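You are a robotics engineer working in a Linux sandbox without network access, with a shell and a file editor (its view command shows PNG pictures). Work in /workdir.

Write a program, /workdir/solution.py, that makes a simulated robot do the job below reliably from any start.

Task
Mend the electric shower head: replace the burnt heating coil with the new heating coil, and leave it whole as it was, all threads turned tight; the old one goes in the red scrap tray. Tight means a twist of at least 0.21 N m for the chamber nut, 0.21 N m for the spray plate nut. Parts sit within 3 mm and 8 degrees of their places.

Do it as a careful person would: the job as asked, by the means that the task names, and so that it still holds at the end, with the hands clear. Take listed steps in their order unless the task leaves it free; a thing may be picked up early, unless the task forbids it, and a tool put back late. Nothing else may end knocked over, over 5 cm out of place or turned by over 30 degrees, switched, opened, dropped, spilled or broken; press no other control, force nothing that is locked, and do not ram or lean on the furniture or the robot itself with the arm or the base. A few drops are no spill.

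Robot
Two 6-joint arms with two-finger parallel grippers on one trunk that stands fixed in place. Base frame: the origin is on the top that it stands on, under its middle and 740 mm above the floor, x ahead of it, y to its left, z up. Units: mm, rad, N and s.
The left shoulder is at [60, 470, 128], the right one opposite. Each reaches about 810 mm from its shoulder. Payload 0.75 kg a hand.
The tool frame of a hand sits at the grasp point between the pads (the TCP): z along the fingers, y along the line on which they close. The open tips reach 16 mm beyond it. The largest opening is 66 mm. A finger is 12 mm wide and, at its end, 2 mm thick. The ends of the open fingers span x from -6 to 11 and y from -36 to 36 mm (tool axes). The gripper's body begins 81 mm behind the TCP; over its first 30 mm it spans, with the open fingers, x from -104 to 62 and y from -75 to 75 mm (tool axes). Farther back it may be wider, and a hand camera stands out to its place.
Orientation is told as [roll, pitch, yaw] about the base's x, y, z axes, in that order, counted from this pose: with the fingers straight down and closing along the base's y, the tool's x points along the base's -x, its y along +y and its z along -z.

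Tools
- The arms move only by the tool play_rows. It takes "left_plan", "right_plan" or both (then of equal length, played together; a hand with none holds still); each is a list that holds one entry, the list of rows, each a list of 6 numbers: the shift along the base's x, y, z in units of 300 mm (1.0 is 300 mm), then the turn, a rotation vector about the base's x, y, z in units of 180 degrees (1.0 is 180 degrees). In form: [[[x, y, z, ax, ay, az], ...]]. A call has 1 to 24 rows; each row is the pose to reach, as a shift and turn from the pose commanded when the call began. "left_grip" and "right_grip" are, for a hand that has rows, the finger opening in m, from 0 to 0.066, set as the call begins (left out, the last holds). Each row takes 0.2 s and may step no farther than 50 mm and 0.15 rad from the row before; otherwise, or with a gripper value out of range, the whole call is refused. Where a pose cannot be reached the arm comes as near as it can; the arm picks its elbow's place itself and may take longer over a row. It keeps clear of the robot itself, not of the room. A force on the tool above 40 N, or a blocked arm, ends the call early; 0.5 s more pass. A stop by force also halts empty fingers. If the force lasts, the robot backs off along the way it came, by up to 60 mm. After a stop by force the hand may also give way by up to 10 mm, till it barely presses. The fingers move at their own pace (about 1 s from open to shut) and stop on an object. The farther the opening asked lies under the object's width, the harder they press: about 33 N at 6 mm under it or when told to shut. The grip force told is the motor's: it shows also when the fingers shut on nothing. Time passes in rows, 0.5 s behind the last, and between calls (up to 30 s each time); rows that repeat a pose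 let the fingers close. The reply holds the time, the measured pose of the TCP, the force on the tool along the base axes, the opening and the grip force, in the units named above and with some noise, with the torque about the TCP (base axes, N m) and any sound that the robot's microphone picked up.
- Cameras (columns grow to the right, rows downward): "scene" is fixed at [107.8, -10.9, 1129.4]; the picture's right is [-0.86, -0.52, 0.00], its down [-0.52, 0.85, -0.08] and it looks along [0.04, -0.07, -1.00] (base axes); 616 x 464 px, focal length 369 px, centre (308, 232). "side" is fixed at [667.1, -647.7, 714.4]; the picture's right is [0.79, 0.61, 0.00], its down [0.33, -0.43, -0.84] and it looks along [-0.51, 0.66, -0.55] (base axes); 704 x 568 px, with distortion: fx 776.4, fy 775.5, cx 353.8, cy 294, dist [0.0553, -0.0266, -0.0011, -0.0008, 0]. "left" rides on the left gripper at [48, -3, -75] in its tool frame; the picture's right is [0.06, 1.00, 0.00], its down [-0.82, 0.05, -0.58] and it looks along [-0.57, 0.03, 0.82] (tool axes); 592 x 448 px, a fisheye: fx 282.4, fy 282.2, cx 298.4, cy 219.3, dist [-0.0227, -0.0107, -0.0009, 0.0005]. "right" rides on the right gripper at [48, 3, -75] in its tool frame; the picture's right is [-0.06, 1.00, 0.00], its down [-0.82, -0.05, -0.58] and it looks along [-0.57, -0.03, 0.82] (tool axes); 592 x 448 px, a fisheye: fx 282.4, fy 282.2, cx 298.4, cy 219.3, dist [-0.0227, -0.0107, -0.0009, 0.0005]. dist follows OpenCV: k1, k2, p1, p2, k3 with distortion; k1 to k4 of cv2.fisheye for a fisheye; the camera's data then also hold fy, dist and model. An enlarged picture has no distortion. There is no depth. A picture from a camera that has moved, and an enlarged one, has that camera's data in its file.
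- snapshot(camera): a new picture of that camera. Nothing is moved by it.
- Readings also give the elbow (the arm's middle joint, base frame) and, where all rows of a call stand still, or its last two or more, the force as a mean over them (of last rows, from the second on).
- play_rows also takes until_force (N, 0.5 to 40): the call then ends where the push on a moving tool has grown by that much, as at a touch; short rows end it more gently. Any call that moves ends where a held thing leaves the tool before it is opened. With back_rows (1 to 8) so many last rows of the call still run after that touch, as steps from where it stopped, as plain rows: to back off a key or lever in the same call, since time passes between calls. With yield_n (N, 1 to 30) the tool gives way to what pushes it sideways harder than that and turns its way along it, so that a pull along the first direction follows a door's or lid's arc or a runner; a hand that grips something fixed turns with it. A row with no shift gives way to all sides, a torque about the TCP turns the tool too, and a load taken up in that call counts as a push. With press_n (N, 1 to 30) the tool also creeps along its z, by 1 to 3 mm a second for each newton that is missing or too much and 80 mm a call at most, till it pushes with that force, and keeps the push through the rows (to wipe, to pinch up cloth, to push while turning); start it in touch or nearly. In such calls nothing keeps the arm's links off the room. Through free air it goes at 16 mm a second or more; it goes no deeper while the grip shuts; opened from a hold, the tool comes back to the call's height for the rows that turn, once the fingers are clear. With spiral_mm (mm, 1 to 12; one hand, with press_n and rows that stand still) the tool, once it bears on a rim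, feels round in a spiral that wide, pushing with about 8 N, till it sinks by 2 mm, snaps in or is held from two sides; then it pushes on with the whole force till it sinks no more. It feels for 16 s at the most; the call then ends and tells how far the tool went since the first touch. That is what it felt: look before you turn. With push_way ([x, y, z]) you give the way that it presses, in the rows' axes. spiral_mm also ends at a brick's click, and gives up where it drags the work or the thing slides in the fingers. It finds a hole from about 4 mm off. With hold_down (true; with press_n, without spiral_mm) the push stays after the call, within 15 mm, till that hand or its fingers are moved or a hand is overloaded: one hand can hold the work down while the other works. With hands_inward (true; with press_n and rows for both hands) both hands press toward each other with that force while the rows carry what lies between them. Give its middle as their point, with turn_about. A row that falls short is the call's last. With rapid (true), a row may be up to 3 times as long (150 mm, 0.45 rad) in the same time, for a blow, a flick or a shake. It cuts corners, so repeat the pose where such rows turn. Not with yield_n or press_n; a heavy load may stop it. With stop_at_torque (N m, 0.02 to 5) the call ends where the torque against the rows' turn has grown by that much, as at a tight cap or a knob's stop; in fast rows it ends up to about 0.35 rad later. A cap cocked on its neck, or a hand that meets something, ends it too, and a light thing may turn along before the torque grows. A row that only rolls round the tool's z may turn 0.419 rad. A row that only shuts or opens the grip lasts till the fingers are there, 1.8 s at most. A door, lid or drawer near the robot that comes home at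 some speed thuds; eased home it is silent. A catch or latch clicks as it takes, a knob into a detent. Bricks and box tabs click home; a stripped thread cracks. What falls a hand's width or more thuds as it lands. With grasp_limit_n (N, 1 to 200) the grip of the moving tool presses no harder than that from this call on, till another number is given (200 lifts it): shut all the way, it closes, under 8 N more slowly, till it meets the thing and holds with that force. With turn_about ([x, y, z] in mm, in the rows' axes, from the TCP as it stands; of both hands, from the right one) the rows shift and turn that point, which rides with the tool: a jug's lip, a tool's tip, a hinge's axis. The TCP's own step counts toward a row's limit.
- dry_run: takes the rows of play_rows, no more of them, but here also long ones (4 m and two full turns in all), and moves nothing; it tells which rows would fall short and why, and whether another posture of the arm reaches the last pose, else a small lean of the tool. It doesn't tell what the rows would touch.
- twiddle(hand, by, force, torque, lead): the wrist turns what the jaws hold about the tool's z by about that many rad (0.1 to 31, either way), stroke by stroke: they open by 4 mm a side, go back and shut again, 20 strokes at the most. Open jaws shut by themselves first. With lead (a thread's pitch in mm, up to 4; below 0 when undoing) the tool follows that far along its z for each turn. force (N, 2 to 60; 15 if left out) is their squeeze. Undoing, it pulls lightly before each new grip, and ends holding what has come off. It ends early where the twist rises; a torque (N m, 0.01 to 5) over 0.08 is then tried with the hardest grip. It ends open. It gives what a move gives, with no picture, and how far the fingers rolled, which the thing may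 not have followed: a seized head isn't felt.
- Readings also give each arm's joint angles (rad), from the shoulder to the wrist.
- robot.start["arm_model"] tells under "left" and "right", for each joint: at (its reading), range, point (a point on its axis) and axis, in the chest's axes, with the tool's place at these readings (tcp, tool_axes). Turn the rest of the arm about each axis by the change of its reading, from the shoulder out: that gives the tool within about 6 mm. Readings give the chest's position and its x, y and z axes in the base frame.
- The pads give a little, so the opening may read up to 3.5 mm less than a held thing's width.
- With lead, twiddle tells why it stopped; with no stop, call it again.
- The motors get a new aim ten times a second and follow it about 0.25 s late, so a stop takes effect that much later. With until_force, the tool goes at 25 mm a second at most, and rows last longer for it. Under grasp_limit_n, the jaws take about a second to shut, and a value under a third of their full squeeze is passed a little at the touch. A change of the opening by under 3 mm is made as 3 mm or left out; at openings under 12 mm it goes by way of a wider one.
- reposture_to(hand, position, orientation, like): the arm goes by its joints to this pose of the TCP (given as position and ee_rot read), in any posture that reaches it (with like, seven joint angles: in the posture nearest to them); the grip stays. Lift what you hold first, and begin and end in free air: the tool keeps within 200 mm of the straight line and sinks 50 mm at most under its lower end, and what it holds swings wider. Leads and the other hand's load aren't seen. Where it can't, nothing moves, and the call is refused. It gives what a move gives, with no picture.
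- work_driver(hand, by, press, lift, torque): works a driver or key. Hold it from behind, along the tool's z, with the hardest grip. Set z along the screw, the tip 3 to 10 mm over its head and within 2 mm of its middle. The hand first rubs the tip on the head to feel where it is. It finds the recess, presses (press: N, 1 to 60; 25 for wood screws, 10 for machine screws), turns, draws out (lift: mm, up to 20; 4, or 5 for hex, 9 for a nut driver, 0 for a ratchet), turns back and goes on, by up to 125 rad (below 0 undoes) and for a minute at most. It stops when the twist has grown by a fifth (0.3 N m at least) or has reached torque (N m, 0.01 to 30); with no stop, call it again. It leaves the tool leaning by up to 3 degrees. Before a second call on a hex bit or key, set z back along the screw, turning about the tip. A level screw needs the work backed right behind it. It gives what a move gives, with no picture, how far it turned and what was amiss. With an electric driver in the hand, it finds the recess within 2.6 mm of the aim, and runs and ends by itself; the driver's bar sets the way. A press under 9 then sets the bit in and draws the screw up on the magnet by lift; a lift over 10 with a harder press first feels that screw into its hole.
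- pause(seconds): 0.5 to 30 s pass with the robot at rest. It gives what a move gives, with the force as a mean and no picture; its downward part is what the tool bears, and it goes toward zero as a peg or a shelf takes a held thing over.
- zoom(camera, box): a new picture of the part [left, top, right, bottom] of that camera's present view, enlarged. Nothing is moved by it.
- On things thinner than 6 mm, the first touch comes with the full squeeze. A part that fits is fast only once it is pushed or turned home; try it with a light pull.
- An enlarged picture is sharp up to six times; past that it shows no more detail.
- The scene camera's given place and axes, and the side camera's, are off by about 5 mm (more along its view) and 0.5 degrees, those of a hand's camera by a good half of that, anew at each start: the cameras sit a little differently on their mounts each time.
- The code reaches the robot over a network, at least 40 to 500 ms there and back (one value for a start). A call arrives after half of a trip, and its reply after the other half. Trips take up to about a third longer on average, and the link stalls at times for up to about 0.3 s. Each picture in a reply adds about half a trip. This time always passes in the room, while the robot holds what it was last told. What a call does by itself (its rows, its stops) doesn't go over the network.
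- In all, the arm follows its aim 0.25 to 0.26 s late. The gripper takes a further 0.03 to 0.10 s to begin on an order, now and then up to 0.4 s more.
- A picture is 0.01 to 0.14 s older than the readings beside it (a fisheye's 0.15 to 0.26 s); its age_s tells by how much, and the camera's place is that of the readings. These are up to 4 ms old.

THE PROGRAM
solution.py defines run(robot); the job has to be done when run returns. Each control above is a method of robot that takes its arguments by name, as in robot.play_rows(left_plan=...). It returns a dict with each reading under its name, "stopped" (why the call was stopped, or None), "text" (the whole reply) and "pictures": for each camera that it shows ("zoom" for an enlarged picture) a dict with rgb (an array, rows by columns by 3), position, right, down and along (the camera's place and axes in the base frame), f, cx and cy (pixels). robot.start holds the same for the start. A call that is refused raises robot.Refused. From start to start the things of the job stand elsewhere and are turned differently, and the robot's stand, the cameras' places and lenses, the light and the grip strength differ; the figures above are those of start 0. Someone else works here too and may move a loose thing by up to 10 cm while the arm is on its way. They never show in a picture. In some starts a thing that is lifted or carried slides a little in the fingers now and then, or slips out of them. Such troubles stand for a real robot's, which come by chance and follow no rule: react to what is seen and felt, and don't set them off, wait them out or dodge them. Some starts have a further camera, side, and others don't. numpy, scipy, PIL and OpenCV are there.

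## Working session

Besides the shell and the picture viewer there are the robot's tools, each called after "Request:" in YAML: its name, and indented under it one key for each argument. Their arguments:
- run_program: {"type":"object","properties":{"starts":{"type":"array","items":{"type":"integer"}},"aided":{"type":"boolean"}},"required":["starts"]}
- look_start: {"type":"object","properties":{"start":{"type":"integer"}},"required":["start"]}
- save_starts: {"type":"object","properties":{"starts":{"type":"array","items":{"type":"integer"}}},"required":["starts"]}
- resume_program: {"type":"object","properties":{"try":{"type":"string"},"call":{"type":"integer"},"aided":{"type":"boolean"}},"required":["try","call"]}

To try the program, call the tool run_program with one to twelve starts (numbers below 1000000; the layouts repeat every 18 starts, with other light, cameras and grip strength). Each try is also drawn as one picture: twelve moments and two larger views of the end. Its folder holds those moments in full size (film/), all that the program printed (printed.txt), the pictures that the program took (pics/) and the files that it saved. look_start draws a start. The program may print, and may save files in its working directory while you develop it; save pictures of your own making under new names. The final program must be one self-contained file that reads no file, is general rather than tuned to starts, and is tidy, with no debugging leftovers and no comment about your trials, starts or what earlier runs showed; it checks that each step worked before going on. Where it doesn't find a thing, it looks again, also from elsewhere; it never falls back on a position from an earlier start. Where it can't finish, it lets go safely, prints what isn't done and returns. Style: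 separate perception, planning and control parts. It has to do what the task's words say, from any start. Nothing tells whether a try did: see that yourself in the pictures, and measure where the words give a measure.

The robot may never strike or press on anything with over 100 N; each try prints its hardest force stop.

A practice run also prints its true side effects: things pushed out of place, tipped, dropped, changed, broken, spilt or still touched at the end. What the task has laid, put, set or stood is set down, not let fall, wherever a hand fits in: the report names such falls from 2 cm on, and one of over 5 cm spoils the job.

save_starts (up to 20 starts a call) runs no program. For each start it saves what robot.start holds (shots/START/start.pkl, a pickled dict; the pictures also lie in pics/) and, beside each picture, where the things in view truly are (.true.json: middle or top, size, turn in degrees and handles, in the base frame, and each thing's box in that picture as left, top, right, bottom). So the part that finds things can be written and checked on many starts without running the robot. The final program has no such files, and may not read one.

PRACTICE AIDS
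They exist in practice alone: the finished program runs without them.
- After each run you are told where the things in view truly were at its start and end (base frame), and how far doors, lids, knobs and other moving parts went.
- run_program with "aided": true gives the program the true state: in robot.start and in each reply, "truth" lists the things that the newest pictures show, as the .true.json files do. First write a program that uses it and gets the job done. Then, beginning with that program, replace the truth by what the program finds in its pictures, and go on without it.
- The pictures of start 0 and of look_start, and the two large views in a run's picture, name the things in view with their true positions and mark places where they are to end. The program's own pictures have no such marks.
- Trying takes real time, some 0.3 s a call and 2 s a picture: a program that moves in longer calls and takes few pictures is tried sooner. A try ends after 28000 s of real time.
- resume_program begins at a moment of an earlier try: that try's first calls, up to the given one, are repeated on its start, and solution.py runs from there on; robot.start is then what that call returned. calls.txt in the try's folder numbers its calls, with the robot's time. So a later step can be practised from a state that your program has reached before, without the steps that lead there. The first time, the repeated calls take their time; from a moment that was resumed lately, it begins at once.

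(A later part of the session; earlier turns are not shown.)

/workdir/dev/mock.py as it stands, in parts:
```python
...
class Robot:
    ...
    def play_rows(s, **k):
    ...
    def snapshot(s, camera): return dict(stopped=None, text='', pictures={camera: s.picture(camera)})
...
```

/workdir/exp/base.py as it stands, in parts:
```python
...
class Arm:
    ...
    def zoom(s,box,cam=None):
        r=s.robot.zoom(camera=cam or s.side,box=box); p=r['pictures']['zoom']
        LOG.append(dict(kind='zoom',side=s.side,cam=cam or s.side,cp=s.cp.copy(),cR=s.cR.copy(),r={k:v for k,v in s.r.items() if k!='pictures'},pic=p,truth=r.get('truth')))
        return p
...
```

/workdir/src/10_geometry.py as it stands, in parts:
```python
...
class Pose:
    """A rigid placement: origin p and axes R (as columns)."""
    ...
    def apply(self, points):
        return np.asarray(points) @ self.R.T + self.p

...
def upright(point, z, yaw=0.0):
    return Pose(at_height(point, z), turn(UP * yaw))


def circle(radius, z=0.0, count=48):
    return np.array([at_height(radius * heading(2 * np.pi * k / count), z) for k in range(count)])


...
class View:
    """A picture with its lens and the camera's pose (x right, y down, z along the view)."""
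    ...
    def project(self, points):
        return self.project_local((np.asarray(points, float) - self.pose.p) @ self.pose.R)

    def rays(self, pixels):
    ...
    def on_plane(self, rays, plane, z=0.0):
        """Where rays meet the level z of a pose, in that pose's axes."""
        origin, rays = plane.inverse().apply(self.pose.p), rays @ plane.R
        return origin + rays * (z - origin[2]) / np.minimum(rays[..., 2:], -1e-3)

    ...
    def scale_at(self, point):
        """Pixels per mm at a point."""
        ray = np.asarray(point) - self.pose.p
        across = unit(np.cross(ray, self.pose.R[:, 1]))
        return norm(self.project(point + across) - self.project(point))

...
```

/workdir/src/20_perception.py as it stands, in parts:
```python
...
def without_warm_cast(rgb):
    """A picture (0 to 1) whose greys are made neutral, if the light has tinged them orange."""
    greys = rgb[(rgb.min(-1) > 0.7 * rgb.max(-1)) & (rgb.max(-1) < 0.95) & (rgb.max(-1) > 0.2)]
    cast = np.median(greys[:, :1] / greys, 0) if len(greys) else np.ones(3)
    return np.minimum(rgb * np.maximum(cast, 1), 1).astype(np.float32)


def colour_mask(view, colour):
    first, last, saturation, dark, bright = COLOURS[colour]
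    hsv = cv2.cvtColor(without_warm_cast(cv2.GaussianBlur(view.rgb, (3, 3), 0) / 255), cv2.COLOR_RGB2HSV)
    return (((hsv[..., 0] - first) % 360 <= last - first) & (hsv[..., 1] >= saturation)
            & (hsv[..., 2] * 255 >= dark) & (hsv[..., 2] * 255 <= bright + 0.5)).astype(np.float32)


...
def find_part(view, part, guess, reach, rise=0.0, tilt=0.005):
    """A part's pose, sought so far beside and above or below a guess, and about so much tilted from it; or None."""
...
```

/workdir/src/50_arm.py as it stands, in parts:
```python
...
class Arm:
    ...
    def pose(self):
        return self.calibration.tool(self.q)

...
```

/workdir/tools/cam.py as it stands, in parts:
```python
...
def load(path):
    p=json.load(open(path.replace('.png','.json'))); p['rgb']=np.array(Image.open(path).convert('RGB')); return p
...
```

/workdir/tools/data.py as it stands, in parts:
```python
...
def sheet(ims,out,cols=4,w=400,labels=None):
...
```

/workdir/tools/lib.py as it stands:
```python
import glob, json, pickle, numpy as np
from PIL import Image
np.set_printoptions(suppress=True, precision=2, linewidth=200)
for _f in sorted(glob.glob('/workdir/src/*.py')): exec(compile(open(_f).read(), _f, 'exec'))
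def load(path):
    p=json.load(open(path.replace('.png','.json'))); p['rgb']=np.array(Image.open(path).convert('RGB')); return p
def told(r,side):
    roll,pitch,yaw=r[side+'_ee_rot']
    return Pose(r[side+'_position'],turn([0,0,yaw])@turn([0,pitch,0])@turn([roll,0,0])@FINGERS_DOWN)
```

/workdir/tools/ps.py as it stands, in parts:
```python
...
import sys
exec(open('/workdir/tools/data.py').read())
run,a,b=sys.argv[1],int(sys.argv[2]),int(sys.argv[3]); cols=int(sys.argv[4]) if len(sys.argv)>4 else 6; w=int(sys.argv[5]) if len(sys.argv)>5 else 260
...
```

Request:
resume_program:
  try: "033_start46"
  call: 249
  aided: true

```text
start 46: the program ran to its end; ended at 612 s after 42 calls; force stops 0; side effects: none; picture: runs/036_start46/film.png
truly, at the start (base frame, mm): shower head body middle [176.0, 40.0, 64.0], turned -64.0 degrees; spreader bowl middle [155.0, 30.0, 74.0], turned -64.0 degrees; spray plate middle [155.0, 30.0, 103.0], turned -64.0 degrees; new heating coil middle [41.0, -314.0, 29.0], turned 28.0 degrees; spray plate nut middle [155.0, 30.0, 123.0], turned -64.0 degrees; scrap tray top [215.0, -277.0, 4.0], turned -86.0 degrees; red scrap tray middle [215.0, -277.0, 13.0], turned -86.0 degrees; spare coil board middle [41.0, -261.0, 5.0], turned -101.0 degrees; shower head leaflet middle [414.0, 60.0, 133.0], turned -93.0 degrees
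truly, at the end (base frame, mm): shower head body middle [149.0, -5.0, 64.0], turned 172.0 degrees; heating chamber middle [152.0, 18.0, 47.0], turned 172.0 degrees; spreader bowl middle [175.0, 319.0, 28.0], turned -161.0 degrees; spray plate middle [201.0, 192.0, 13.0], turned -173.0 degrees; new heating coil middle [41.0, -314.0, 29.0], turned 28.0 degrees; chamber nut middle [152.0, 18.0, 83.0], turned -92.0 degrees; spray plate nut middle [103.0, 240.0, 7.0], turned 155.0 degrees; scrap tray top [215.0, -277.0, 4.0], turned -86.0 degrees; spare coil board middle [41.0, -261.0, 5.0], turned -101.0 degrees; red scrap tray middle [215.0, -277.0, 13.0], turned -86.0 degrees; shower head leaflet middle [414.0, 60.0, 133.0], turned -93.0 degrees
.  -1.8] [-2.7 -0.2  0.7] R [-5.6  0.3 -2.5] [4.8 0.9 1.3] pitch 64.7 
  in 40 L [-2.8 -3.  -1.8] [-1.8 -0.9  0.1] R [-9.4  0.2 -2.4] [5.5 0.6 2.5] pitch 64.7 
  in 43 L [-2.8 -3.1 -1.8] [-1.5 -1.1  0.4] R [-12.1   0.1  -2.6] [4.8 1.2 2.8] pitch 64.6 
out L [-2.7 -3.  -1.8] [-2.7 -0.8 -0.6] R [28.8 -1.3 -5.6] [-4.3 -0.4 -4.9] pitch 64.1 
dz -8 L [-2.7 -3.  -1.8] [-2.2 -0.7 -1.1] R [28.1 -2.  -7.4] [-1.2  0.3  4. ] pitch 65.1 
  in 12 L [-2.6 -3.  -1.7] [-2.3 -0.9 -0.3] R [ 18.5   0.3 -10.6] [4.4 0.7 2.2] pitch 64.8 
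  in 15 L [-2.6 -3.  -1.7] [-2.4 -0.4 -1.6] R [ 15.3   0.5 -11.2] [3.8 0.7 1.4] pitch 64.7 
  in 19 L [-2.6 -2.9 -1.7] [-3.6 -0.8 -1.1] R [10.8  0.4 -9.9] [4.6 0.7 2.9] pitch 64.8 
  in 22 L [-2.5 -2.8 -1.6] [-3.  -1.3 -0.5] R [ 8.5  0.1 -9.9] [4.1 0.2 1.5] pitch 64.6 
  in 26 L [-2.5 -2.8 -1.6] [-3.3 -0.8 -0.6] R [ 5.1 -0.  -9.2] [5.2 1.3 2.8] pitch 64.7 
  in 29 L [-2.4 -2.8 -1.5] [-3.  -1.  -0.4] R [ 1.4  0.3 -9.7] [5.  0.1 1.9] pitch 64.7 
  in 33 L [-2.4 -2.8 -1.5] [-1.9 -0.3 -0.2] R [ -2.6   0.1 -10.1] [4.9 0.9 2.9] pitch 64.7 
  in 36 L [-2.2 -2.7 -1.7] [-1.8 -0.8 -0.2] R [ -6.2   0.5 -10.2] [ 4.  -0.1  2.2] pitch 64.7 
  in 40 L [-2.2 -2.7 -1.6] [-2.4 -0.4 -1. ] R [ -9.7   0.3 -10.5] [4.2 0.5 1.9] pitch 64.7 
  in 43 L [-2.2 -2.7 -1.6] [-1.1 -1.3 -0.2] R [-13.4  -0.3 -10.2] [5.1 0.6 3. ] pitch 64.7 
out L [-2.1 -2.6 -1.6] [-1.1 -0.1  0.1] R [ 27.7  -1.3 -13.2] [-5.4 -2.6 -6.2] pitch 64.1 
dz 16 L [-2.1 -2.6 -1.6] [-2.8  0.2 -0.3] R [28.1 -1.6  2.1] [-2.7 -0.9 -6.4] pitch 64.2 
  in 12 L [-2.1 -2.6 -1.6] [-1.5 -0.5  0.3] R [18.1  0.6  5.7] [4.7 0.3 2.5] pitch 64.7 
  in 15 L [-2.1 -2.6 -1.6] [-0.8 -0.2  0. ] R [15.3  0.2  6.4] [5.8 0.7 2.4] pitch 64.7 
  in 19 L [-2.1 -2.6 -1.6] [-1.5 -0.   0.5] R [12.1  0.2  5.9] [4.6 1.  1. ] pitch 64.7 
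  in 22 L [-2.  -2.6 -1.6] [-1.6 -0.4  0.1] R [8.  0.7 5.3] [ 4.7 -0.7  1.6] pitch 64.6 
  in 26 L [-2.  -2.6 -1.6] [-1.  -0.2  0.7] R [4.2 0.5 5.4] [4.8 0.6 2. ] pitch 64.7 
  in 29 L [-2.  -2.6 -1.6] [-1.  -1.  -0.2] R [1.1 0.8 5.8] [ 4.3 -0.3  1.2] pitch 64.7 
  in 33 L [-2.  -2.6 -1.6] [-0.7 -0.5  0.5] R [-2.6  0.5  6.1] [5.4 1.4 2.8] pitch 64.7 
  in 36 L [-2.  -2.6 -1.7] [-0.6 -0.3 -0.6] R [-6.2  0.5  6.2] [4.9 1.3 2.7] pitch 64.7 
  in 40 L [-2.  -2.6 -1.7] [-1.2  0.4  0.1] R [-9.3  0.8  6.1] [4.4 0.3 2. ] pitch 64.6 
  in 43 L [-2.  -2.6 -1.7] [-0.8  0.1 -0.6] R [-13.    1.3   5.8] [4.6 0.5 2.7] pitch 64.6 
out L [-2.  -2.6 -1.7] [-1.4  0.1  0.3] R [28.1 -1.6  2. ] [-5.  -1.  -5.1] pitch 64.1
```

```bash
cd /workdir; head -8 runs/036_start46/printed.txt; cat > exp/e32.py <<'EOF'
import numpy as np, cv2
np.set_printoptions(suppress=True, precision=2, linewidth=200)
def rot(v): return cv2.Rodrigues(np.array(v,float))[0]
def vec(R): return cv2.Rodrigues(R)[0].ravel()
D=np.diag([-1.,1,-1])
def axes(r,s):
    a,b,c=r[s+'_ee_rot']; return rot([0,0,c])@rot([0,b,0])@rot([a,0,0])@D
def run(robot):
    r=robot.start
    L0,R0=np.array(r['left_position']),np.array(r['right_position'])
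    def show(tag,r):
        s=robot.snapshot(camera='left')
        print(tag,'q6',r['left_joint angles'][6],'L',(r['left_position']-L0).round(1),r['left_force'],r['left_ft_torque'][2],'w',r['left_width'],'R',(r['right_position']-R0).round(1),r['right_ft_torque'][2],(r['stopped'] or '')[:50],r.get('heard') or '',
              [(t['centre'],t['yaw'],t['tilt']) for t in s.get('truth') or [] if t['name'] in ('chamber nut','heating chamber')],flush=True)
    z=-axes(r,'left')[:,2]
    def row(angle=0, shift=(0,0,0)): return [*map(float,np.array(shift)/300), *map(float,vec(rot(z*angle))/np.pi)]
    show('start',r)
    for k in range(14):
        r=robot.play_rows(left_plan=[[row(0.1),row(0.2),row(0.2)]]); show('turn',r)
        if r['stopped']: break
EOF
cp exp/e32.py solution.py
```

```text
start L [0. 0. 0.] [6.7 3.5 1.1] R [0. 0. 0.] [-1.2  0.8  1. ] pitch 65.0 
open L [-1.1 -0.6 -1. ] [2.9 1.  0.4] R [ 0.2 -0.3 -0.3] [-0.1  0.8  1. ] pitch 65.0 
out L [-1.3 -0.7 -1.2] [2.6 1.8 1. ] R [28.2 -1.4 -5.5] [-5.5 -1.2 -4.8] pitch 64.1 
aligned L [-3.5 -2.9 -1.4] [-4.  -0.7 -0.6] R [28.7 -1.2 -5.3] [-3.7 -0.3 -5. ] pitch 64.1 
dz 0 L [-3.4 -2.9 -1.4] [-3.2 -1.4 -0.4] R [28.7 -1.1 -5.1] [-3.7 -0.4 -4.4] pitch 64.1 
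  in 12 L [-3.3 -2.9 -1.4] [-3.7 -0.8 -1.3] R [19.2  0.1 -1.6] [3.4 1.  1.6] pitch 64.6 
  in 15 L [-3.2 -3.  -1.4] [-1.9 -1.3  0.3] R [15.5 -0.1 -0.9] [4.3 0.9 2. ] pitch 64.7 
  in 19 L [-3.2 -3.  -1.5] [-2.6 -0.4 -0.4] R [11.4 -0.4 -1.6] [3.2 0.3 2.6] pitch 64.7 
```

Request:
resume_program:
  try: "033_start46"
  call: 249
  aided: true

```text
start 46: the program ran to its end; ended at 556 s after 9 calls; force stops 0; side effects: shower body is still touched; shower nut is still touched; picture: runs/037_start46/film.png
truly, at the start (base frame, mm): shower head body middle [176.0, 40.0, 64.0], turned -64.0 degrees; spreader bowl middle [155.0, 30.0, 74.0], turned -64.0 degrees; spray plate middle [155.0, 30.0, 103.0], turned -64.0 degrees; new heating coil middle [41.0, -314.0, 29.0], turned 28.0 degrees; spray plate nut middle [155.0, 30.0, 123.0], turned -64.0 degrees; scrap tray top [215.0, -277.0, 4.0], turned -86.0 degrees; red scrap tray middle [215.0, -277.0, 13.0], turned -86.0 degrees; spare coil board middle [41.0, -261.0, 5.0], turned -101.0 degrees; shower head leaflet middle [414.0, 60.0, 133.0], turned -93.0 degrees
truly, at the end (base frame, mm): shower head body middle [142.0, -6.0, 65.0], turned 172.0 degrees; heating chamber middle [146.0, 17.0, 48.0], turned 172.0 degrees; spreader bowl middle [175.0, 319.0, 28.0], turned -161.0 degrees; spray plate middle [201.0, 192.0, 13.0], turned -173.0 degrees; new heating coil middle [41.0, -314.0, 29.0], turned 28.0 degrees; chamber nut middle [145.0, 17.0, 84.0], turned -99.0 degrees; spray plate nut middle [103.0, 240.0, 7.0], turned 155.0 degrees; scrap tray top [215.0, -277.0, 4.0], turned -86.0 degrees; spare coil board middle [41.0, -261.0, 5.0], turned -101.0 degrees; red scrap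 tray middle [215.0, -277.0, 13.0], turned -86.0 degrees; shower head leaflet middle [414.0, 60.0, 133.0], turned -93.0 degrees
start q6 -2.379 L [0. 0. 0.] [2.6, -7.1, 1.1] -0.25 w 30.0 R [0. 0. 0.] 0.13   [([151.0, 17.0, 47.0], 171.0, 0), ([151.0, 17.0, 83.0], -92.0, 0)]
turn q6 -2.201 L [ 1.9 -0.1  0. ] [1.6, -1.8, -0.3] -0.5 w 29.2 R [-0.1  0.3  0.2] 0.26   [([151.0, 18.0, 48.0], 171.0, 1), ([150.0, 18.0, 84.0], -92.0, 1)]
turn q6 -1.957 L [ 4.4  1.2 -0.1] [2.5, -4.6, 1.4] 0.0 w 25.2 R [-3.   0.8  0.1] 0.07   [([148.0, 18.0, 47.0], 172.0, 0), ([147.0, 18.0, 84.0], -97.0, 0)]
turn q6 -1.761 L [ 6.6  2.8 -0.4] [4.3, -5.9, 4.6] -0.1 w 24.2 R [-3.2  0.6 -0.4] 0.09   [([148.0, 18.0, 47.0], 172.0, 0), ([148.0, 18.0, 83.0], -92.0, 0)]
turn q6 -1.553 L [11.7  5.5 -0.1] [-0.5, 2.6, -0.5] 0.02 w 0.0 R [-3.9  0.3 -0.8] 0.08 stopped in row 3 (left hand): the held thing left   [([146.0, 17.0, 48.0], 172.0, 1), ([145.0, 17.0, 84.0], -99.0, 1)]
```

```bash
cd /workdir; cat runs/037_start46/printed.txt
```

```text
start q6 -2.379 L [0. 0. 0.] [2.6, -7.1, 1.1] -0.25 w 30.0 R [0. 0. 0.] 0.13   [([151.0, 17.0, 47.0], 171.0, 0), ([151.0, 17.0, 83.0], -92.0, 0)]
turn q6 -2.201 L [ 1.9 -0.1  0. ] [1.6, -1.8, -0.3] -0.5 w 29.2 R [-0.1  0.3  0.2] 0.26   [([151.0, 18.0, 48.0], 171.0, 1), ([150.0, 18.0, 84.0], -92.0, 1)]
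turn q6 -1.957 L [ 4.4  1.2 -0.1] [2.5, -4.6, 1.4] 0.0 w 25.2 R [-3.   0.8  0.1] 0.07   [([148.0, 18.0, 47.0], 172.0, 0), ([147.0, 18.0, 84.0], -97.0, 0)]
turn q6 -1.761 L [ 6.6  2.8 -0.4] [4.3, -5.9, 4.6] -0.1 w 24.2 R [-3.2  0.6 -0.4] 0.09   [([148.0, 18.0, 47.0], 172.0, 0), ([148.0, 18.0, 83.0], -92.0, 0)]
turn q6 -1.553 L [11.7  5.5 -0.1] [-0.5, 2.6, -0.5] 0.02 w 0.0 R [-3.9  0.3 -0.8] 0.08 stopped in row 3 (left hand): the held thing left   [([146.0, 17.0, 48.0], 172.0, 1), ([145.0, 17.0, 84.0], -99.0, 1)]
```

```bash
cd /workdir; cat > exp/e33.py <<'EOF'
import numpy as np, cv2
np.set_printoptions(suppress=True, precision=2, linewidth=200)
def rot(v): return cv2.Rodrigues(np.array(v,float))[0]
def vec(R): return cv2.Rodrigues(R)[0].ravel()
D=np.diag([-1.,1,-1])
def axes(r,s):
    a,b,c=r[s+'_ee_rot']; return rot([0,0,c])@rot([0,b,0])@rot([a,0,0])@D
def run(robot):
    r=robot.start
    L0,R0=np.array(r['left_position']),np.array(r['right_position'])
    def show(tag,r):
        s=robot.snapshot(camera='left'); T={t['name']:t for t in s.get('truth') or []}
        print(tag,'q6',r['left_joint angles'][6],'L',(r['left_position']-L0).round(1),r['left_force'],r['left_ft_torque'][2],'w',r['left_width'],'R',(r['right_position']-R0).round(1),(r['stopped'] or '')[:50],r.get('heard') or '',
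              [(T[n]['centre'],T[n]['yaw'],T[n]['tilt']) for n in ('chamber nut','heating chamber') if n in T],flush=True)
        return T['chamber nut']['centre'][2]-T['heating chamber']['centre'][2]
    z=-axes(r,'left')[:,2]
    def row(angle=0, shift=(0,0,0)): return [*map(float,np.array(shift)/300), *map(float,vec(rot(z*angle))/np.pi)]
    def roll(a,n=None,**k):
        n=n or int(abs(a)/0.14)+1
        return robot.play_rows(left_plan=[[row(a*i/n) for i in range(1,n+1)]+[row(a)]],**k)
    def lift(d): return robot.play_rows(left_plan=[[row(0,[0,0,d*i/3]) for i in (1,2,3,3,3)]])
    def grip(g): return robot.play_rows(left_plan=[[row()]*6],left_grip=g)
    show('relaxed',roll(-0.1))
    up=0; free=False
    for k in range(3):
        r=lift(8); up+=8
        if show('lift',r)>41: free=True; break
    print('FREE',free)
    show('down',lift(-up-4*free))
    grip(0.044); 
    if free: lift(4)
    roll(2.3); show('regrip',grip(0.0))
    if free:
        for k in range(2): show('undo',roll(0.25))
    for k in range(2): show('tighten',roll(-0.3))
    show('tighten',roll(-1.5))
    show('undo',roll(1.2))
    for k in range(5):
        r=roll(0.3); show('undo',r)
        if r['stopped']: break
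EOF
cp exp/e33.py solution.py
```

```text
(no output)
```

Request:
resume_program:
  try: "033_start46"
  call: 249
  aided: true

```text
start 46: the program ran to its end; ended at 588 s after 35 calls; force stops 0; side effects: shower body is still touched; shower nut is still touched; picture: runs/038_start46/film.png
truly, at the start (base frame, mm): shower head body middle [176.0, 40.0, 64.0], turned -64.0 degrees; spreader bowl middle [155.0, 30.0, 74.0], turned -64.0 degrees; spray plate middle [155.0, 30.0, 103.0], turned -64.0 degrees; new heating coil middle [41.0, -314.0, 29.0], turned 28.0 degrees; spray plate nut middle [155.0, 30.0, 123.0], turned -64.0 degrees; scrap tray top [215.0, -277.0, 4.0], turned -86.0 degrees; red scrap tray middle [215.0, -277.0, 13.0], turned -86.0 degrees; spare coil board middle [41.0, -261.0, 5.0], turned -101.0 degrees; shower head leaflet middle [414.0, 60.0, 133.0], turned -93.0 degrees
truly, at the end (base frame, mm): shower head body middle [145.0, -8.0, 65.0], turned 171.0 degrees; heating chamber middle [149.0, 15.0, 48.0], turned 171.0 degrees; spreader bowl middle [175.0, 319.0, 28.0], turned -161.0 degrees; spray plate middle [201.0, 192.0, 13.0], turned -173.0 degrees; new heating coil middle [41.0, -314.0, 29.0], turned 28.0 degrees; chamber nut middle [149.0, 15.0, 85.0], turned -55.0 degrees; spray plate nut middle [103.0, 240.0, 7.0], turned 155.0 degrees; scrap tray top [215.0, -277.0, 4.0], turned -86.0 degrees; spare coil board middle [41.0, -261.0, 5.0], turned -101.0 degrees; red scrap tray middle [215.0, -277.0, 13.0], turned -86.0 degrees; shower head leaflet middle [414.0, 60.0, 133.0], turned -93.0 degrees
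relaxed q6 -2.447 L [-1.5  0.4 -0.1] [0.0, -2.8, -0.4] -0.01 w 29.9 R [-1.7  0.3 -0.1]   [([150.0, 18.0, 83.0], -96.0, 0), ([150.0, 17.0, 47.0], 171.0, 0)]
lift q6 -2.45 L [-1.5  0.8  2.7] [0.7, -3.2, -5.7] 0.03 w 29.9 R [-1.8  0.5  0. ]   [([149.0, 19.0, 86.0], -96.0, 0), ([150.0, 18.0, 47.0], 171.0, 0)]
lift q6 -2.45 L [-2.3  2.7  7.2] [0.8, -2.6, -3.8] -0.01 w 29.9 R [-2.   0.7  0.1]   [([149.0, 21.0, 91.0], -96.0, 1), ([149.0, 18.0, 47.0], 171.0, 0)]
FREE True
down q6 -2.452 L [-1.9  0.5 -0.2] [0.8, -3.7, 6.9] 0.0 w 29.9 R [-2.1  0.7  0.1]   [([149.0, 18.0, 83.0], -96.0, 0), ([149.0, 18.0, 47.0], 171.0, 0)]
regrip q6 -0.145 L [-5.4  2.9 -0.9] [-2.0, 6.6, 0.7] 0.0 w 30.4 R [-2.1  0.3 -0.4]   [([149.0, 17.0, 83.0], -96.0, 0), ([149.0, 17.0, 47.0], 171.0, 0)]
undo q6 0.077 L [-6.5  5.2 -0.5] [-1.5, 8.6, 4.9] -0.27 w 30.3 R [-2.1  0.2 -0.5]   [([149.0, 17.0, 83.0], -93.0, 0), ([149.0, 17.0, 47.0], 171.0, 0)]
undo q6 0.3 L [-8.5  4.9  0.3] [-2.4, 6.5, 7.3] -0.49 w 29.2 R [-1.6 -0.8 -1.8]   [([149.0, 15.0, 84.0], -93.0, 2), ([149.0, 16.0, 48.0], 172.0, 2)]
tighten q6 0.063 L [-6.6  5.3  0.2] [-0.6, 3.5, 8.3] 0.08 w 29.1 R [-1.5 -1.  -1.9]   [([150.0, 14.0, 84.0], -106.0, 2), ([150.0, 15.0, 48.0], 171.0, 2)]
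tighten q6 -0.239 L [-4.2  5.1  0.4] [-1.5, 3.5, 4.6] 0.04 w 29.1 R [-1.4 -1.1 -1.9]   [([150.0, 14.0, 84.0], -123.0, 2), ([150.0, 15.0, 48.0], 171.0, 2)]
tighten q6 -1.742 L [-1.6  1.  -0.7] [0.5, -2.7, -0.6] 0.04 w 29.0 R [-3.7 -0.5 -1.3]   [([146.0, 16.0, 84.0], 152.0, 1), ([146.0, 16.0, 48.0], 172.0, 1)]
undo q6 -0.557 L [-4.8  5.9  0.2] [-1.8, 8.3, 4.3] -0.04 w 29.0 R [-3.5 -0.9 -1.6]   [([148.0, 15.0, 84.0], -140.0, 2), ([148.0, 16.0, 48.0], 172.0, 2)]
undo q6 -0.255 L [-6.6  6.   0.5] [-3.8, 13.5, 2.9] 0.0 w 29.0 R [-3.4 -1.  -1.7]   [([148.0, 14.0, 84.0], -123.0, 2), ([148.0, 16.0, 48.0], 171.0, 2)]
undo q6 0.047 L [-8.4  5.3  0.3] [-2.7, 7.8, 4.5] -0.07 w 29.0 R [-3.4 -1.2 -2.1]   [([148.0, 14.0, 85.0], -106.0, 2), ([148.0, 15.0, 48.0], 171.0, 2)]
undo q6 0.347 L [-9.6  4.1  0.6] [-4.9, 10.1, -0.2] -0.04 w 29.0 R [-3.2 -1.2 -2.1]   [([149.0, 14.0, 85.0], -89.0, 2), ([148.0, 15.0, 48.0], 171.0, 2)]
undo q6 0.648 L [-10.9   2.9   0.4] [-3.7, 5.7, 2.4] 0.01 w 29.0 R [-3.1 -1.2 -2. ]   [([149.0, 14.0, 85.0], -72.0, 2), ([149.0, 15.0, 48.0], 171.0, 2)]
undo q6 0.948 L [-11.7   1.9   0.5] [-4.0, 7.9, 0.6] -0.01 w 29.0 R [-3.1 -1.1 -1.8]   [([149.0, 15.0, 85.0], -55.0, 1), ([149.0, 15.0, 48.0], 171.0, 2)]
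```

```bash
cd /workdir; for f in runs/02[5-8]*/trace.txt; do awk -v f=$(basename $(dirname $f)) '/=====/{task=$0} task ~ /plate nut back/ && (/peck from/ || /bear_down/ || /find_part\(view spray plate nut/) {print f, $0}' $f; done | sed -e 's/find_part(view spray plate nut/fp(/' | cut -c1-200 | head -90
```

```text
028_start10 [590 1211s] fp( <111.2 237.2 15.3 y0 t0.0> 18 4 0.005) = <111.1 237.6 16.1 y0 t0.3> {nut 106 237 0-14 y-109 t0}
028_start10 [598 1226s] fp( <155.0 16.8 156.6 y0 t0.2> 7 4 0.01) = <154.3 18.4 155.3 y0 t0.5> {nut 153 19 142-156 y-109 t0}
028_start10 [601 1232s] peck from [155.4 17.0 131.2] to [155.0 16.9 121.5] goal [155.7 17.0 121.0] {nut 154 18 122-136 y-110 t0} {body 154 19 0-128 y-99 t0}
028_start10 [605 1236s] fp( <155.9 16.2 132.0 y0 t0.0> 6 4) = <155.5 17.4 136.2 y0 t0.1> {nut 154 19 122-136 y-110 t0}
028_start11 [753 1511s] fp( <110.8 238.9 14.4 y0 t0.0> 18 4 0.005) = <111.1 239.4 14.3 y0 t0.2> {nut 107 239 0-14 y-107 t0}
028_start11 [763 1530s] fp( <152.4 12.0 153.7 y-1 t0.5> 7 4 0.01) = <153.9 11.7 151.3 y-1 t0.7> {nut 156 14 138-154 y-112 t3}
028_start11 [766 1535s] peck from [154.0 13.0 131.6] to [154.3 12.1 123.1] goal [154.2 12.9 121.0] {nut 156 15 124-139 y-112 t2} {body 155 15 0-128 y-101 t0}
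028_start11 [770 1540s] fp( <154.5 12.2 132.0 y0 t0.0> 6 4) = <153.9 13.0 135.9 y-0 t0.1> {nut 156 14 122-136 y-118 t0}
028_start12 [575 1111s] fp( <118.7 239.7 14.4 y0 t0.0> 18 4 0.005) = <118.7 240.6 16.4 y0 t0.0> {nut 122 239 0-14 y-105 t0}
028_start12 [583 1125s] fp( <167.1 9.4 152.6 y-1 t0.9> 7 4 0.01) = <167.5 8.8 150.1 y-1 t0.2> {nut 170 7 136-151 y-107 t1}
028_start12 [586 1130s] peck from [166.9 8.6 131.9] to [166.7 8.2 121.7] goal [167.0 8.4 121.0] {nut 168 7 122-136 y-107 t0} {body 168 7 0-128 y-103 t0}
028_start12 [590 1134s] fp( <167.7 8.1 132.0 y0 t0.0> 6 4) = <166.6 8.6 136.4 y-0 t0.1> {nut 168 7 122-136 y-107 t0}
028_start15 [651 1330s] fp( <111.6 239.8 14.2 y0 t0.0> 18 4 0.005) = <111.7 240.0 14.9 y0 t0.3> {nut 110 235 0-14 y-106 t0}
028_start15 [661 1349s] fp( <159.3 5.5 150.5 y-1 t0.8> 7 4 0.01) = <159.3 6.0 149.8 y-1 t0.6> {nut 159 2 136-150 y-107 t1}
028_start15 [666 1358s] peck from [158.3 6.7 131.7] to [158.3 6.9 122.0] goal [158.9 6.6 121.0] {nut 158 3 122-136 y-111 t0} {body 158 2 0-128 y-102 t0}
028_start15 [670 1363s] fp( <159.2 5.1 132.0 y0 t0.0> 6 4) = <158.8 6.5 136.4 y0 t0.1> {nut 158 3 122-136 y-111 t0}
028_start16 [646 1339s] fp( <117.0 262.6 16.5 y0 t0.0> 18 4 0.005) = <117.1 262.6 16.8 y0 t0.1> {nut 124 265 0-14 y-83 t0}
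028_start16 [656 1358s] fp( <159.1 19.8 154.6 y-3 t0.2> 7 4 0.01) = <159.4 18.9 152.3 y-3 t0.6> {nut 171 23 138-153 y-86 t0}
028_start16 [659 1364s] peck from [158.6 17.3 132.0] to [158.5 16.2 123.3] goal [158.4 17.5 121.0] {nut 170 21 123-138 y-79 t1} {body 170 21 0-128 y-103 t0}
028_start16 [663 1369s] fp( <158.0 16.6 132.0 y0 t0.0> 6 4) = <158.3 17.7 136.4 y0 t0.1> {nut 170 22 122-136 y-79 t0}
028_start18 [597 1233s] fp( <109.3 -231.1 16.6 y0 t0.0> 18 4 0.005) = <109.1 -231.2 16.9 y0 t0.2> {nut 120 -229 0-14 y105 t0}
028_start18 [607 1251s] fp( <193.0 -8.1 155.0 y-4 t0.3> 7 4 0.01) = <192.2 -8.2 152.4 y-4 t0.2> {nut 206 -8 139-153 y101 t0}
028_start18 [611 1259s] peck from [191.0 -8.5 131.5] to [191.1 -7.9 126.7] goal [191.0 -8.8 121.0] {nut 205 -7 126-142 y102 t2} {body 205 -9 0-128 y106 t0}
028_start18 [612 1260s] bear_down(R 9) = True R@<191.2 -9.4 142.4 y-106 t0.1> w28 f[-0.2 -1.2 10.1] pop{body 205 -8 0-128 y106 t0}
028_start18 [616 1265s] fp( <191.6 -7.8 132.0 y0 t0.0> 6 4) = <190.7 -9.0 136.1 y-0 t0.1> {nut 205 -9 122-136 y106 t0}
028_start22 [649 1222s] fp( <110.7 239.1 14.6 y0 t0.0> 18 4 0.005) = <110.8 239.2 14.9 y0 t0.3> {nut 111 240 0-14 y-93 t0}
028_start22 [659 1239s] fp( <161.7 11.6 151.9 y-0 t0.2> 7 4 0.01) = <162.0 11.3 150.9 y-0 t0.6> {nut 164 12 137-151 y-93 t0}
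028_start22 [662 1244s] peck from [160.7 10.6 132.6] to [160.9 11.5 121.5] goal [161.0 11.0 121.0] {nut 163 12 122-136 y-93 t0} {body 163 11 0-128 y-102 t0}
028_start22 [666 1248s] fp( <161.2 9.7 132.0 y0 t0.0> 6 4) = <160.9 11.0 136.0 y-0 t0.1> {nut 163 12 122-136 y-93 t0}
028_start5 [598 1200s] fp( <142.4 239.0 14.8 y0 t0.0> 18 4 0.005) = <142.2 238.9 15.1 y0 t0.3> {nut 140 239 0-14 y-98 t0}
028_start5 [607 1216s] fp( <161.3 12.8 152.5 y-7 t0.4> 7 4 0.01) = <161.2 13.8 151.6 y-7 t1.0> {nut 158 13 138-152 y-105 t1}
028_start5 [610 1221s] peck from [159.0 14.0 132.4] to [159.2 14.0 121.8] goal [159.3 14.1 121.0] {nut 156 14 122-136 y-106 t0} {body 156 14 0-128 y-102 t0}
028_start5 [614 1225s] fp( <159.0 14.3 132.0 y0 t0.0> 6 4) = <158.9 14.3 136.5 y-0 t0.1> {nut 156 14 122-136 y-106 t0}
028_start7 [606 1138s] fp( <125.4 -239.8 16.2 y0 t0.0> 18 4 0.005) = <125.4 -239.9 15.9 y0 t0.1> {nut 129 -238 0-14 y99 t0}
028_start7 [614 1151s] fp( <188.9 -13.8 152.5 y0 t0.3> 7 4 0.01) = <188.0 -13.4 150.4 y0 t0.4> {nut 189 -12 136-151 y100 t0}
028_start7 [619 1160s] peck from [186.4 -13.5 131.1] to [186.0 -14.8 121.5] goal [186.7 -14.2 121.0] {nut 188 -13 122-136 y101 t0} {body 188 -13 0-128 y106 t0}
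028_start7 [623 1164s] fp( <186.7 -14.0 132.0 y0 t0.0> 6 4) = <186.4 -14.3 135.7 y0 t0.0> {nut 188 -13 122-136 y101 t0}
```

```bash
cd /workdir; for r in 020 021 022 023 024 025 026 027 028 029 030 031 032; do n=$(ls -d runs/${r}_* 2>/dev/null | wc -l); echo "$r: $n runs: $(ls -d runs/${r}_* 2>/dev/null | sed 's/.*start//' | tr '\n' ' ')"; grep -H "left the tool\|slipped" runs/${r}_*/printed.txt 2>/dev/null | cut -c6-190; done; for s in 36 41 44 46; do echo == $s; awk '{d=$2-p; p=$2; if ($4=="reposture_to") print NR": "a4" | "a3" | "a2" | "a1; a4=a3;a3=a2;a2=a1;a1=sprintf("%s %.1f",$4,d)}' runs/033_start$s/calls.txt | head -0; done
```

```text
020: 1 runs: 3 
021: 3 runs: 0 2 3 
022: 2 runs: 0 2 
023: 5 runs: 0 2 3 4 8 
024: 4 runs: 0 1 3 5 
025: 0 runs: 
026: 12 runs: 0 1 13 14 17 2 3 34 4 6 8 9 
027: 1 runs: 2 
028: 12 runs: 10 11 12 15 16 18 2 22 35 5 7 8 
028_start8/printed.txt:While trying to take off the chamber nut: the chamber nut has slipped out
029: 1 runs: 2 
030: 1 runs: 16 
031: 1 runs: 16 
032: 1 runs: 16 
== 36
== 41
== 44
== 46
```

```bash
cd /workdir; for r in 026_start0 028_start8 033_start46; do echo $r; grep -h "= Part(" runs/$r/solution.py | cut -c1-110; grep -h "grasp_limit_n" runs/$r/solution.py | grep -v STATE_B64; done; echo; grep -n "slipped\|left the tool" -B14 runs/028_start8/trace.txt | cut -c1-190 | head -50
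```

```text
026_start0
BODY = Part("body", 60, 52, 52, edges=((60.1, 0),))
OLD_COIL = Part("burnt coil", 19, 40, 65, 32, 7, 20, 40, ((16.9, -0.8),), "brown")
NEW_COIL = Part("new coil", 19, 40, 65, 33.5, 7, 20, 40, ((16.9, -0.8), (5.5, -1)), "orange")
CHAMBER = Part("chamber", 25, 50, 72, 48, 2, 20, 7, ((24.4, -1.4), (5.5, -1)), "blue")
CHAMBER_NUT = Part("chamber nut", 16, 11.5, 83.5, 30, 7, 25, 11.5, ((15.65, -0.8), (5.3, -0.7)), "brass", thre
BOWL = Part("spreader bowl", 55, 55, 101, 27, 6.5, 25, 15, holes=Holes((34.0,), (12,), 9, 13))
PLATE = Part("spray plate", 55, 26, 116, 38, 7.5, 25, 15, holes=Holes((27.05, 35.33, 43.65), (20, 28, 36), 2.2
PLATE_NUT = Part("spray plate nut", 15, 14, 130, 28, 5, 25, 14, ((14.65, -0.8), (3.4, -0.7)), "black", thread=
        self.grip(0, grasp_limit_n=float(squeeze))
028_start8
BODY = Part("body", 60, 52, 52, edges=((60.1, 0),))
OLD_COIL = Part("burnt coil", 19, 40, 65, 32, 7, 20, 40, ((16.9, -0.8),), "brown")
NEW_COIL = Part("new coil", 19, 40, 65, 32, 7, 20, 40, ((16.9, -0.8), (5.5, -1)), "orange")
CHAMBER = Part("chamber", 25, 50, 72, 48, 2, 20, 7, ((24.4, -1.4), (5.5, -1)), "blue")
CHAMBER_NUT = Part("chamber nut", 16, 11.5, 83.5, 30, 7, 25, 11.5, ((15.65, -0.8), (5.3, -0.7)), "brass", thre
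BOWL = Part("spreader bowl", 55, 55, 101, 27, 6.5, 25, 15, holes=Holes((34.0,), (12,), 9, 13))
PLATE = Part("spray plate", 55, 26, 116, 38, 7.5, 25, 15, holes=Holes((27.05, 35.33, 43.65), (20, 28, 36), 2.2
PLATE_NUT = Part("spray plate nut", 15, 14, 130, 28, 5, 25, 14, ((14.65, -0.8), (3.4, -0.7)), "black", thread=
        self.grip(0, grasp_limit_n=float(squeeze))
033_start46
BODY = Part("body", 60, 52, 52, edges=((60.1, 0),))
OLD_COIL = Part("burnt coil", 19, 40, 65, 32, 7, 20, 40, ((16.9, -0.8),), "brown")
NEW_COIL = Part("new coil", 19, 40, 65, 32, 7, 20, 40, ((16.9, -0.8), (5.5, -1)), "orange")
CHAMBER = Part("chamber", 25, 50, 72, 48, 2, 20, 7, ((24.4, -1.4), (5.5, -1)), "blue")
CHAMBER_NUT = Part("chamber nut", 16, 11.5, 83.5, 30, 7, 25, 11.5, ((15.65, -0.8), (5.3, -0.7)), "brass", thre
BOWL = Part("spreader bowl", 55, 55, 101, 27, 6.5, 25, 15, holes=Holes((34.0,), (12,), 9, 13))
PLATE = Part("spray plate", 55, 26, 116, 38, 7.5, 25, 15, holes=Holes((27.05, 35.33, 43.65), (20, 28, 36), 2.2
PLATE_NUT = Part("spray plate nut", 15, 14, 130, 28, 5, 25, 14, ((14.65, -0.8), (3.4, -0.7)), "black", thread=
        self.grip(0, grasp_limit_n=float(squeeze))

127-[227 512s] stroke True L@<158.4 6.8 91.6 y-93 t1.1> w30 q6 2.84 tw 0.06 {body 167 9 0-129 y-102 t0}
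128-[229 518s] wind_back([158.9 7.3 90.5] -2.85) L@<158.2 7.0 90.9 y-59 t1.1> w44{body 168 9 0-128 y-102 t0}{nut 115 238 0-14 y158 t0}{nut 168 9 74-85 y87 t0}
129-[230 523s] stroke True L@<159.1 7.2 91.2 y-93 t1.0> w30 q6 2.85 tw 0.05 {body 168 9 0-128 y-102 t0}
130-[231 528s] wind_back([158.9 7.3 90.5] -2.85) L@<159.4 7.8 90.8 y-59 t1.1> w44{body 168 9 0-128 y-102 t0}{nut 115 238 0-14 y158 t0}{nut 168 9 74-86 y52 t0}
131-[232 533s] stroke True L@<159.3 7.8 91.6 y-93 t0.9> w30 q6 2.84 tw 0.05 {body 168 9 0-128 y-102 t0}
132-[234 540s] wind_back([158.9 7.3 90.5] -2.85) L@<159.7 6.8 91.6 y-59 t0.7> w44{body 168 9 0-128 y-102 t0}{nut 115 238 0-14 y158 t0}{nut 168 9 75-87 y16 t0}
133-[235 545s] stroke True L@<158.7 6.2 92.2 y-93 t0.6> w30 q6 2.84 tw 0.06 {body 168 9 0-128 y-102 t0}
134-[238 554s] wind_back([158.9 7.3 90.5] -2.85) L@<158.7 9.0 88.6 y-60 t1.6> w44{body 168 9 0-128 y-102 t0}{nut 115 238 0-14 y158 t0}{nut 168 9 76-88 y-19 t0}
135-[239 559s] stroke True L@<157.0 9.3 90.0 y-93 t1.8> w30 q6 2.84 tw 0.08 {body 166 9 0-129 y-102 t0}
136-[241 566s] wind_back([158.9 7.3 90.5] -2.85) L@<158.4 7.4 89.8 y-59 t1.1> w44{body 166 9 0-129 y-102 t0}{nut 115 238 0-14 y158 t0}{nut 165 9 77-89 y-56 t0}
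137-[242 570s] stroke True L@<156.7 7.3 90.3 y-94 t1.1> w30 q6 2.84 tw 0.02 {body 166 9 0-129 y-102 t0}
138-[245 578s] wind_back([158.9 7.3 90.5] 0) L@<160.0 7.3 91.0 y104 t0.9> w44{body 166 9 0-128 y-102 t0}{nut 115 238 0-14 y158 t0}{nut 165 9 78-89 y-92 t0}
139-[248 583s] reach(L <158.9 7.3 95.8 y104 t0.0>) miss [-0.3 -0.6 1.2]
140-[250 586s] clasp(L 30 25) L@<158.1 6.8 97.5 y103 t0.2> w31 {body 166 9 0-128 y-102 t0}
141:[251 589s]   <play_rows> stopped in row 6 (left hand): the held thing left the tool comes_free
142:[251 589s] !comes_free the chamber nut has slipped out
143:[251 589s] ##### TROUBLE the chamber nut has slipped out
```

```bash
cd /workdir; ls runs/036_start46/pics; ls runs/033_start47/pics | grep scene; python3 - <<'EOF'
exec(open('/workdir/tools/data.py').read())
fs=[sorted(glob.glob('runs/036_start46/pics/*zoom.png'))[0]]+[sorted(glob.glob(f'runs/033_start{s}/pics/*scene.png'))[-1] for s in (47,46,43)]
print([Image.open(f).size for f in fs]); print(json.load(open(fs[0].replace('.png','.json'))))
sheet([np.array(Image.open(f).convert('RGB')) for f in fs],'v/a.png',2,616)
EOF
```

```text
310_zoom.json
310_zoom.png
324_zoom.json
324_zoom.png
338_zoom.json
338_zoom.png
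000_scene.json
000_scene.png
009_scene.json
009_scene.png
010_scene.json
010_scene.png
099_scene.json
099_scene.png
[(616, 464), (616, 464), (616, 464), (616, 464)]
{'position': [-125.3, 98.2, 1085.8], 'right': [-0.0702, -0.9975, 0.0], 'down': [-0.9552, 0.0673, -0.2883], 'along': [0.2876, -0.0203, -0.9575], 'f': 2015.6, 'cx': 211.6, 'cy': 149.9, 'age_s': 0.112}
```

View /workdir/v/a.png

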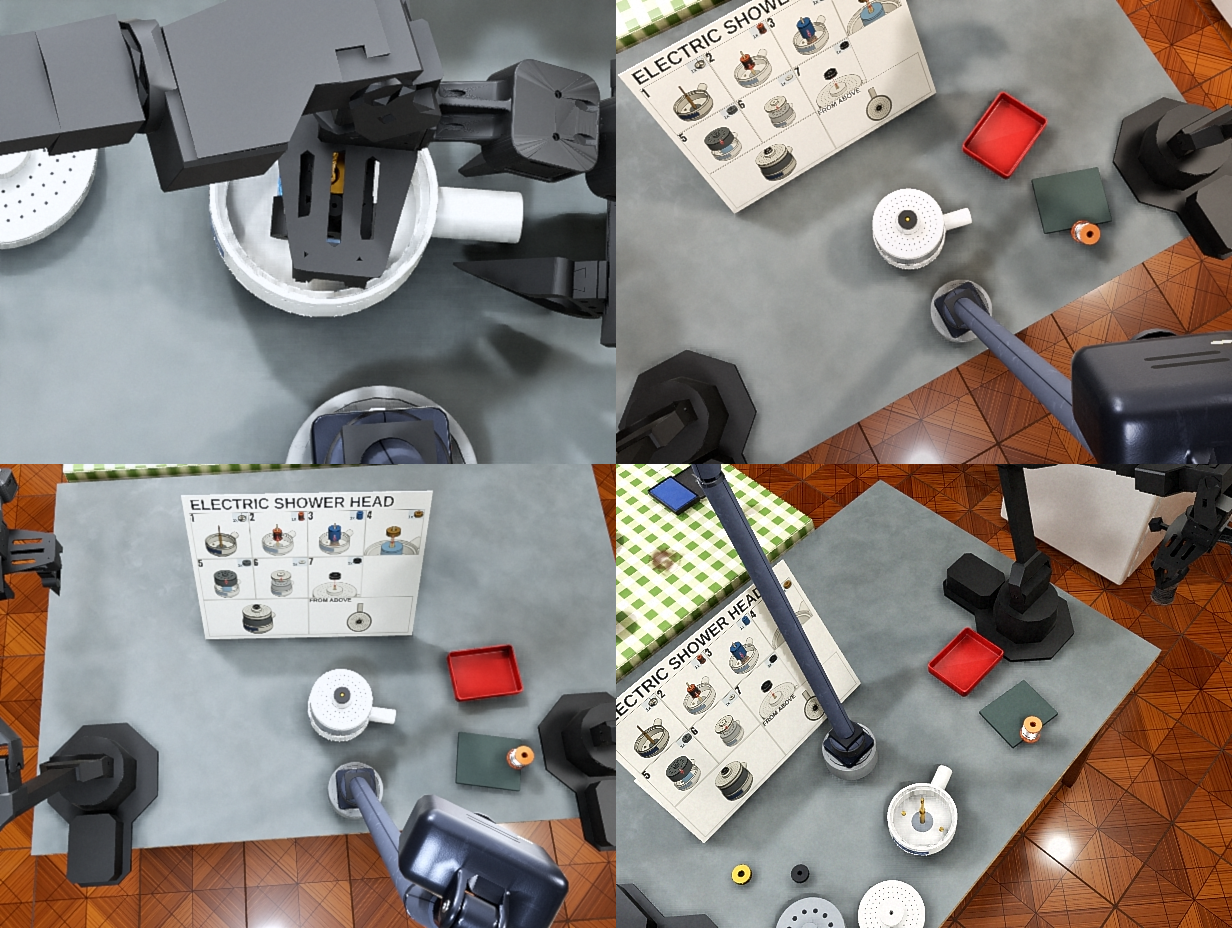

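```bash
cd /workdir; python3 - <<'EOF'
exec(open('/workdir/tools/data.py').read())
ims=[];lab=[]
for n in (336,374):
    v=View(load(f'runs/033_start40/pics/{n}_zoom.png'))
    ray=v.rays(v.size/2); g=v.on_plane(ray,Pose(np.zeros(3)),65+10)
    g=v.on_plane(ray,Pose(np.zeros(3)),65)
    print(n,v.pose.p,g,v.scale_at(g))
    hsv=cv2.cvtColor(without_warm_cast(cv2.GaussianBlur(v.rgb,(3,3),0)/255),cv2.COLOR_RGB2HSV)
    ims+=[v.rgb,(colour_mask(v,'brown')*255).astype(np.uint8),(hsv[...,2]*255).astype(np.uint8)];lab+=[str(n),'brown','value']
    for dz in (0,4,8,12):
        gg=v.on_plane(ray,Pose(np.zeros(3)),65+dz); f=find_part(v,OLD_COIL,upright(gg,65+dz),10)
        print('  ',dz,None if f is None else f.p)
        if f is not None:
            px=v.project(f.apply(circle(12,0,12))).astype(int); print(hsv[px[:,1],px[:,0]].T*[[1],[100],[255]])
sheet(ims,'v/a.png',3,400,lab)
EOF
```

```text
336 [ 120.7 -100.7  160.7] [148.92  18.86  65.  ] 7.12720198515716
   0 None
   4 None
   8 None
   12 None
374 [ 121.8 -102.   161.8] [148.94  20.39  65.  ] 7.122783978539527
   0 None
   4 None
   8 None
   12 None
```

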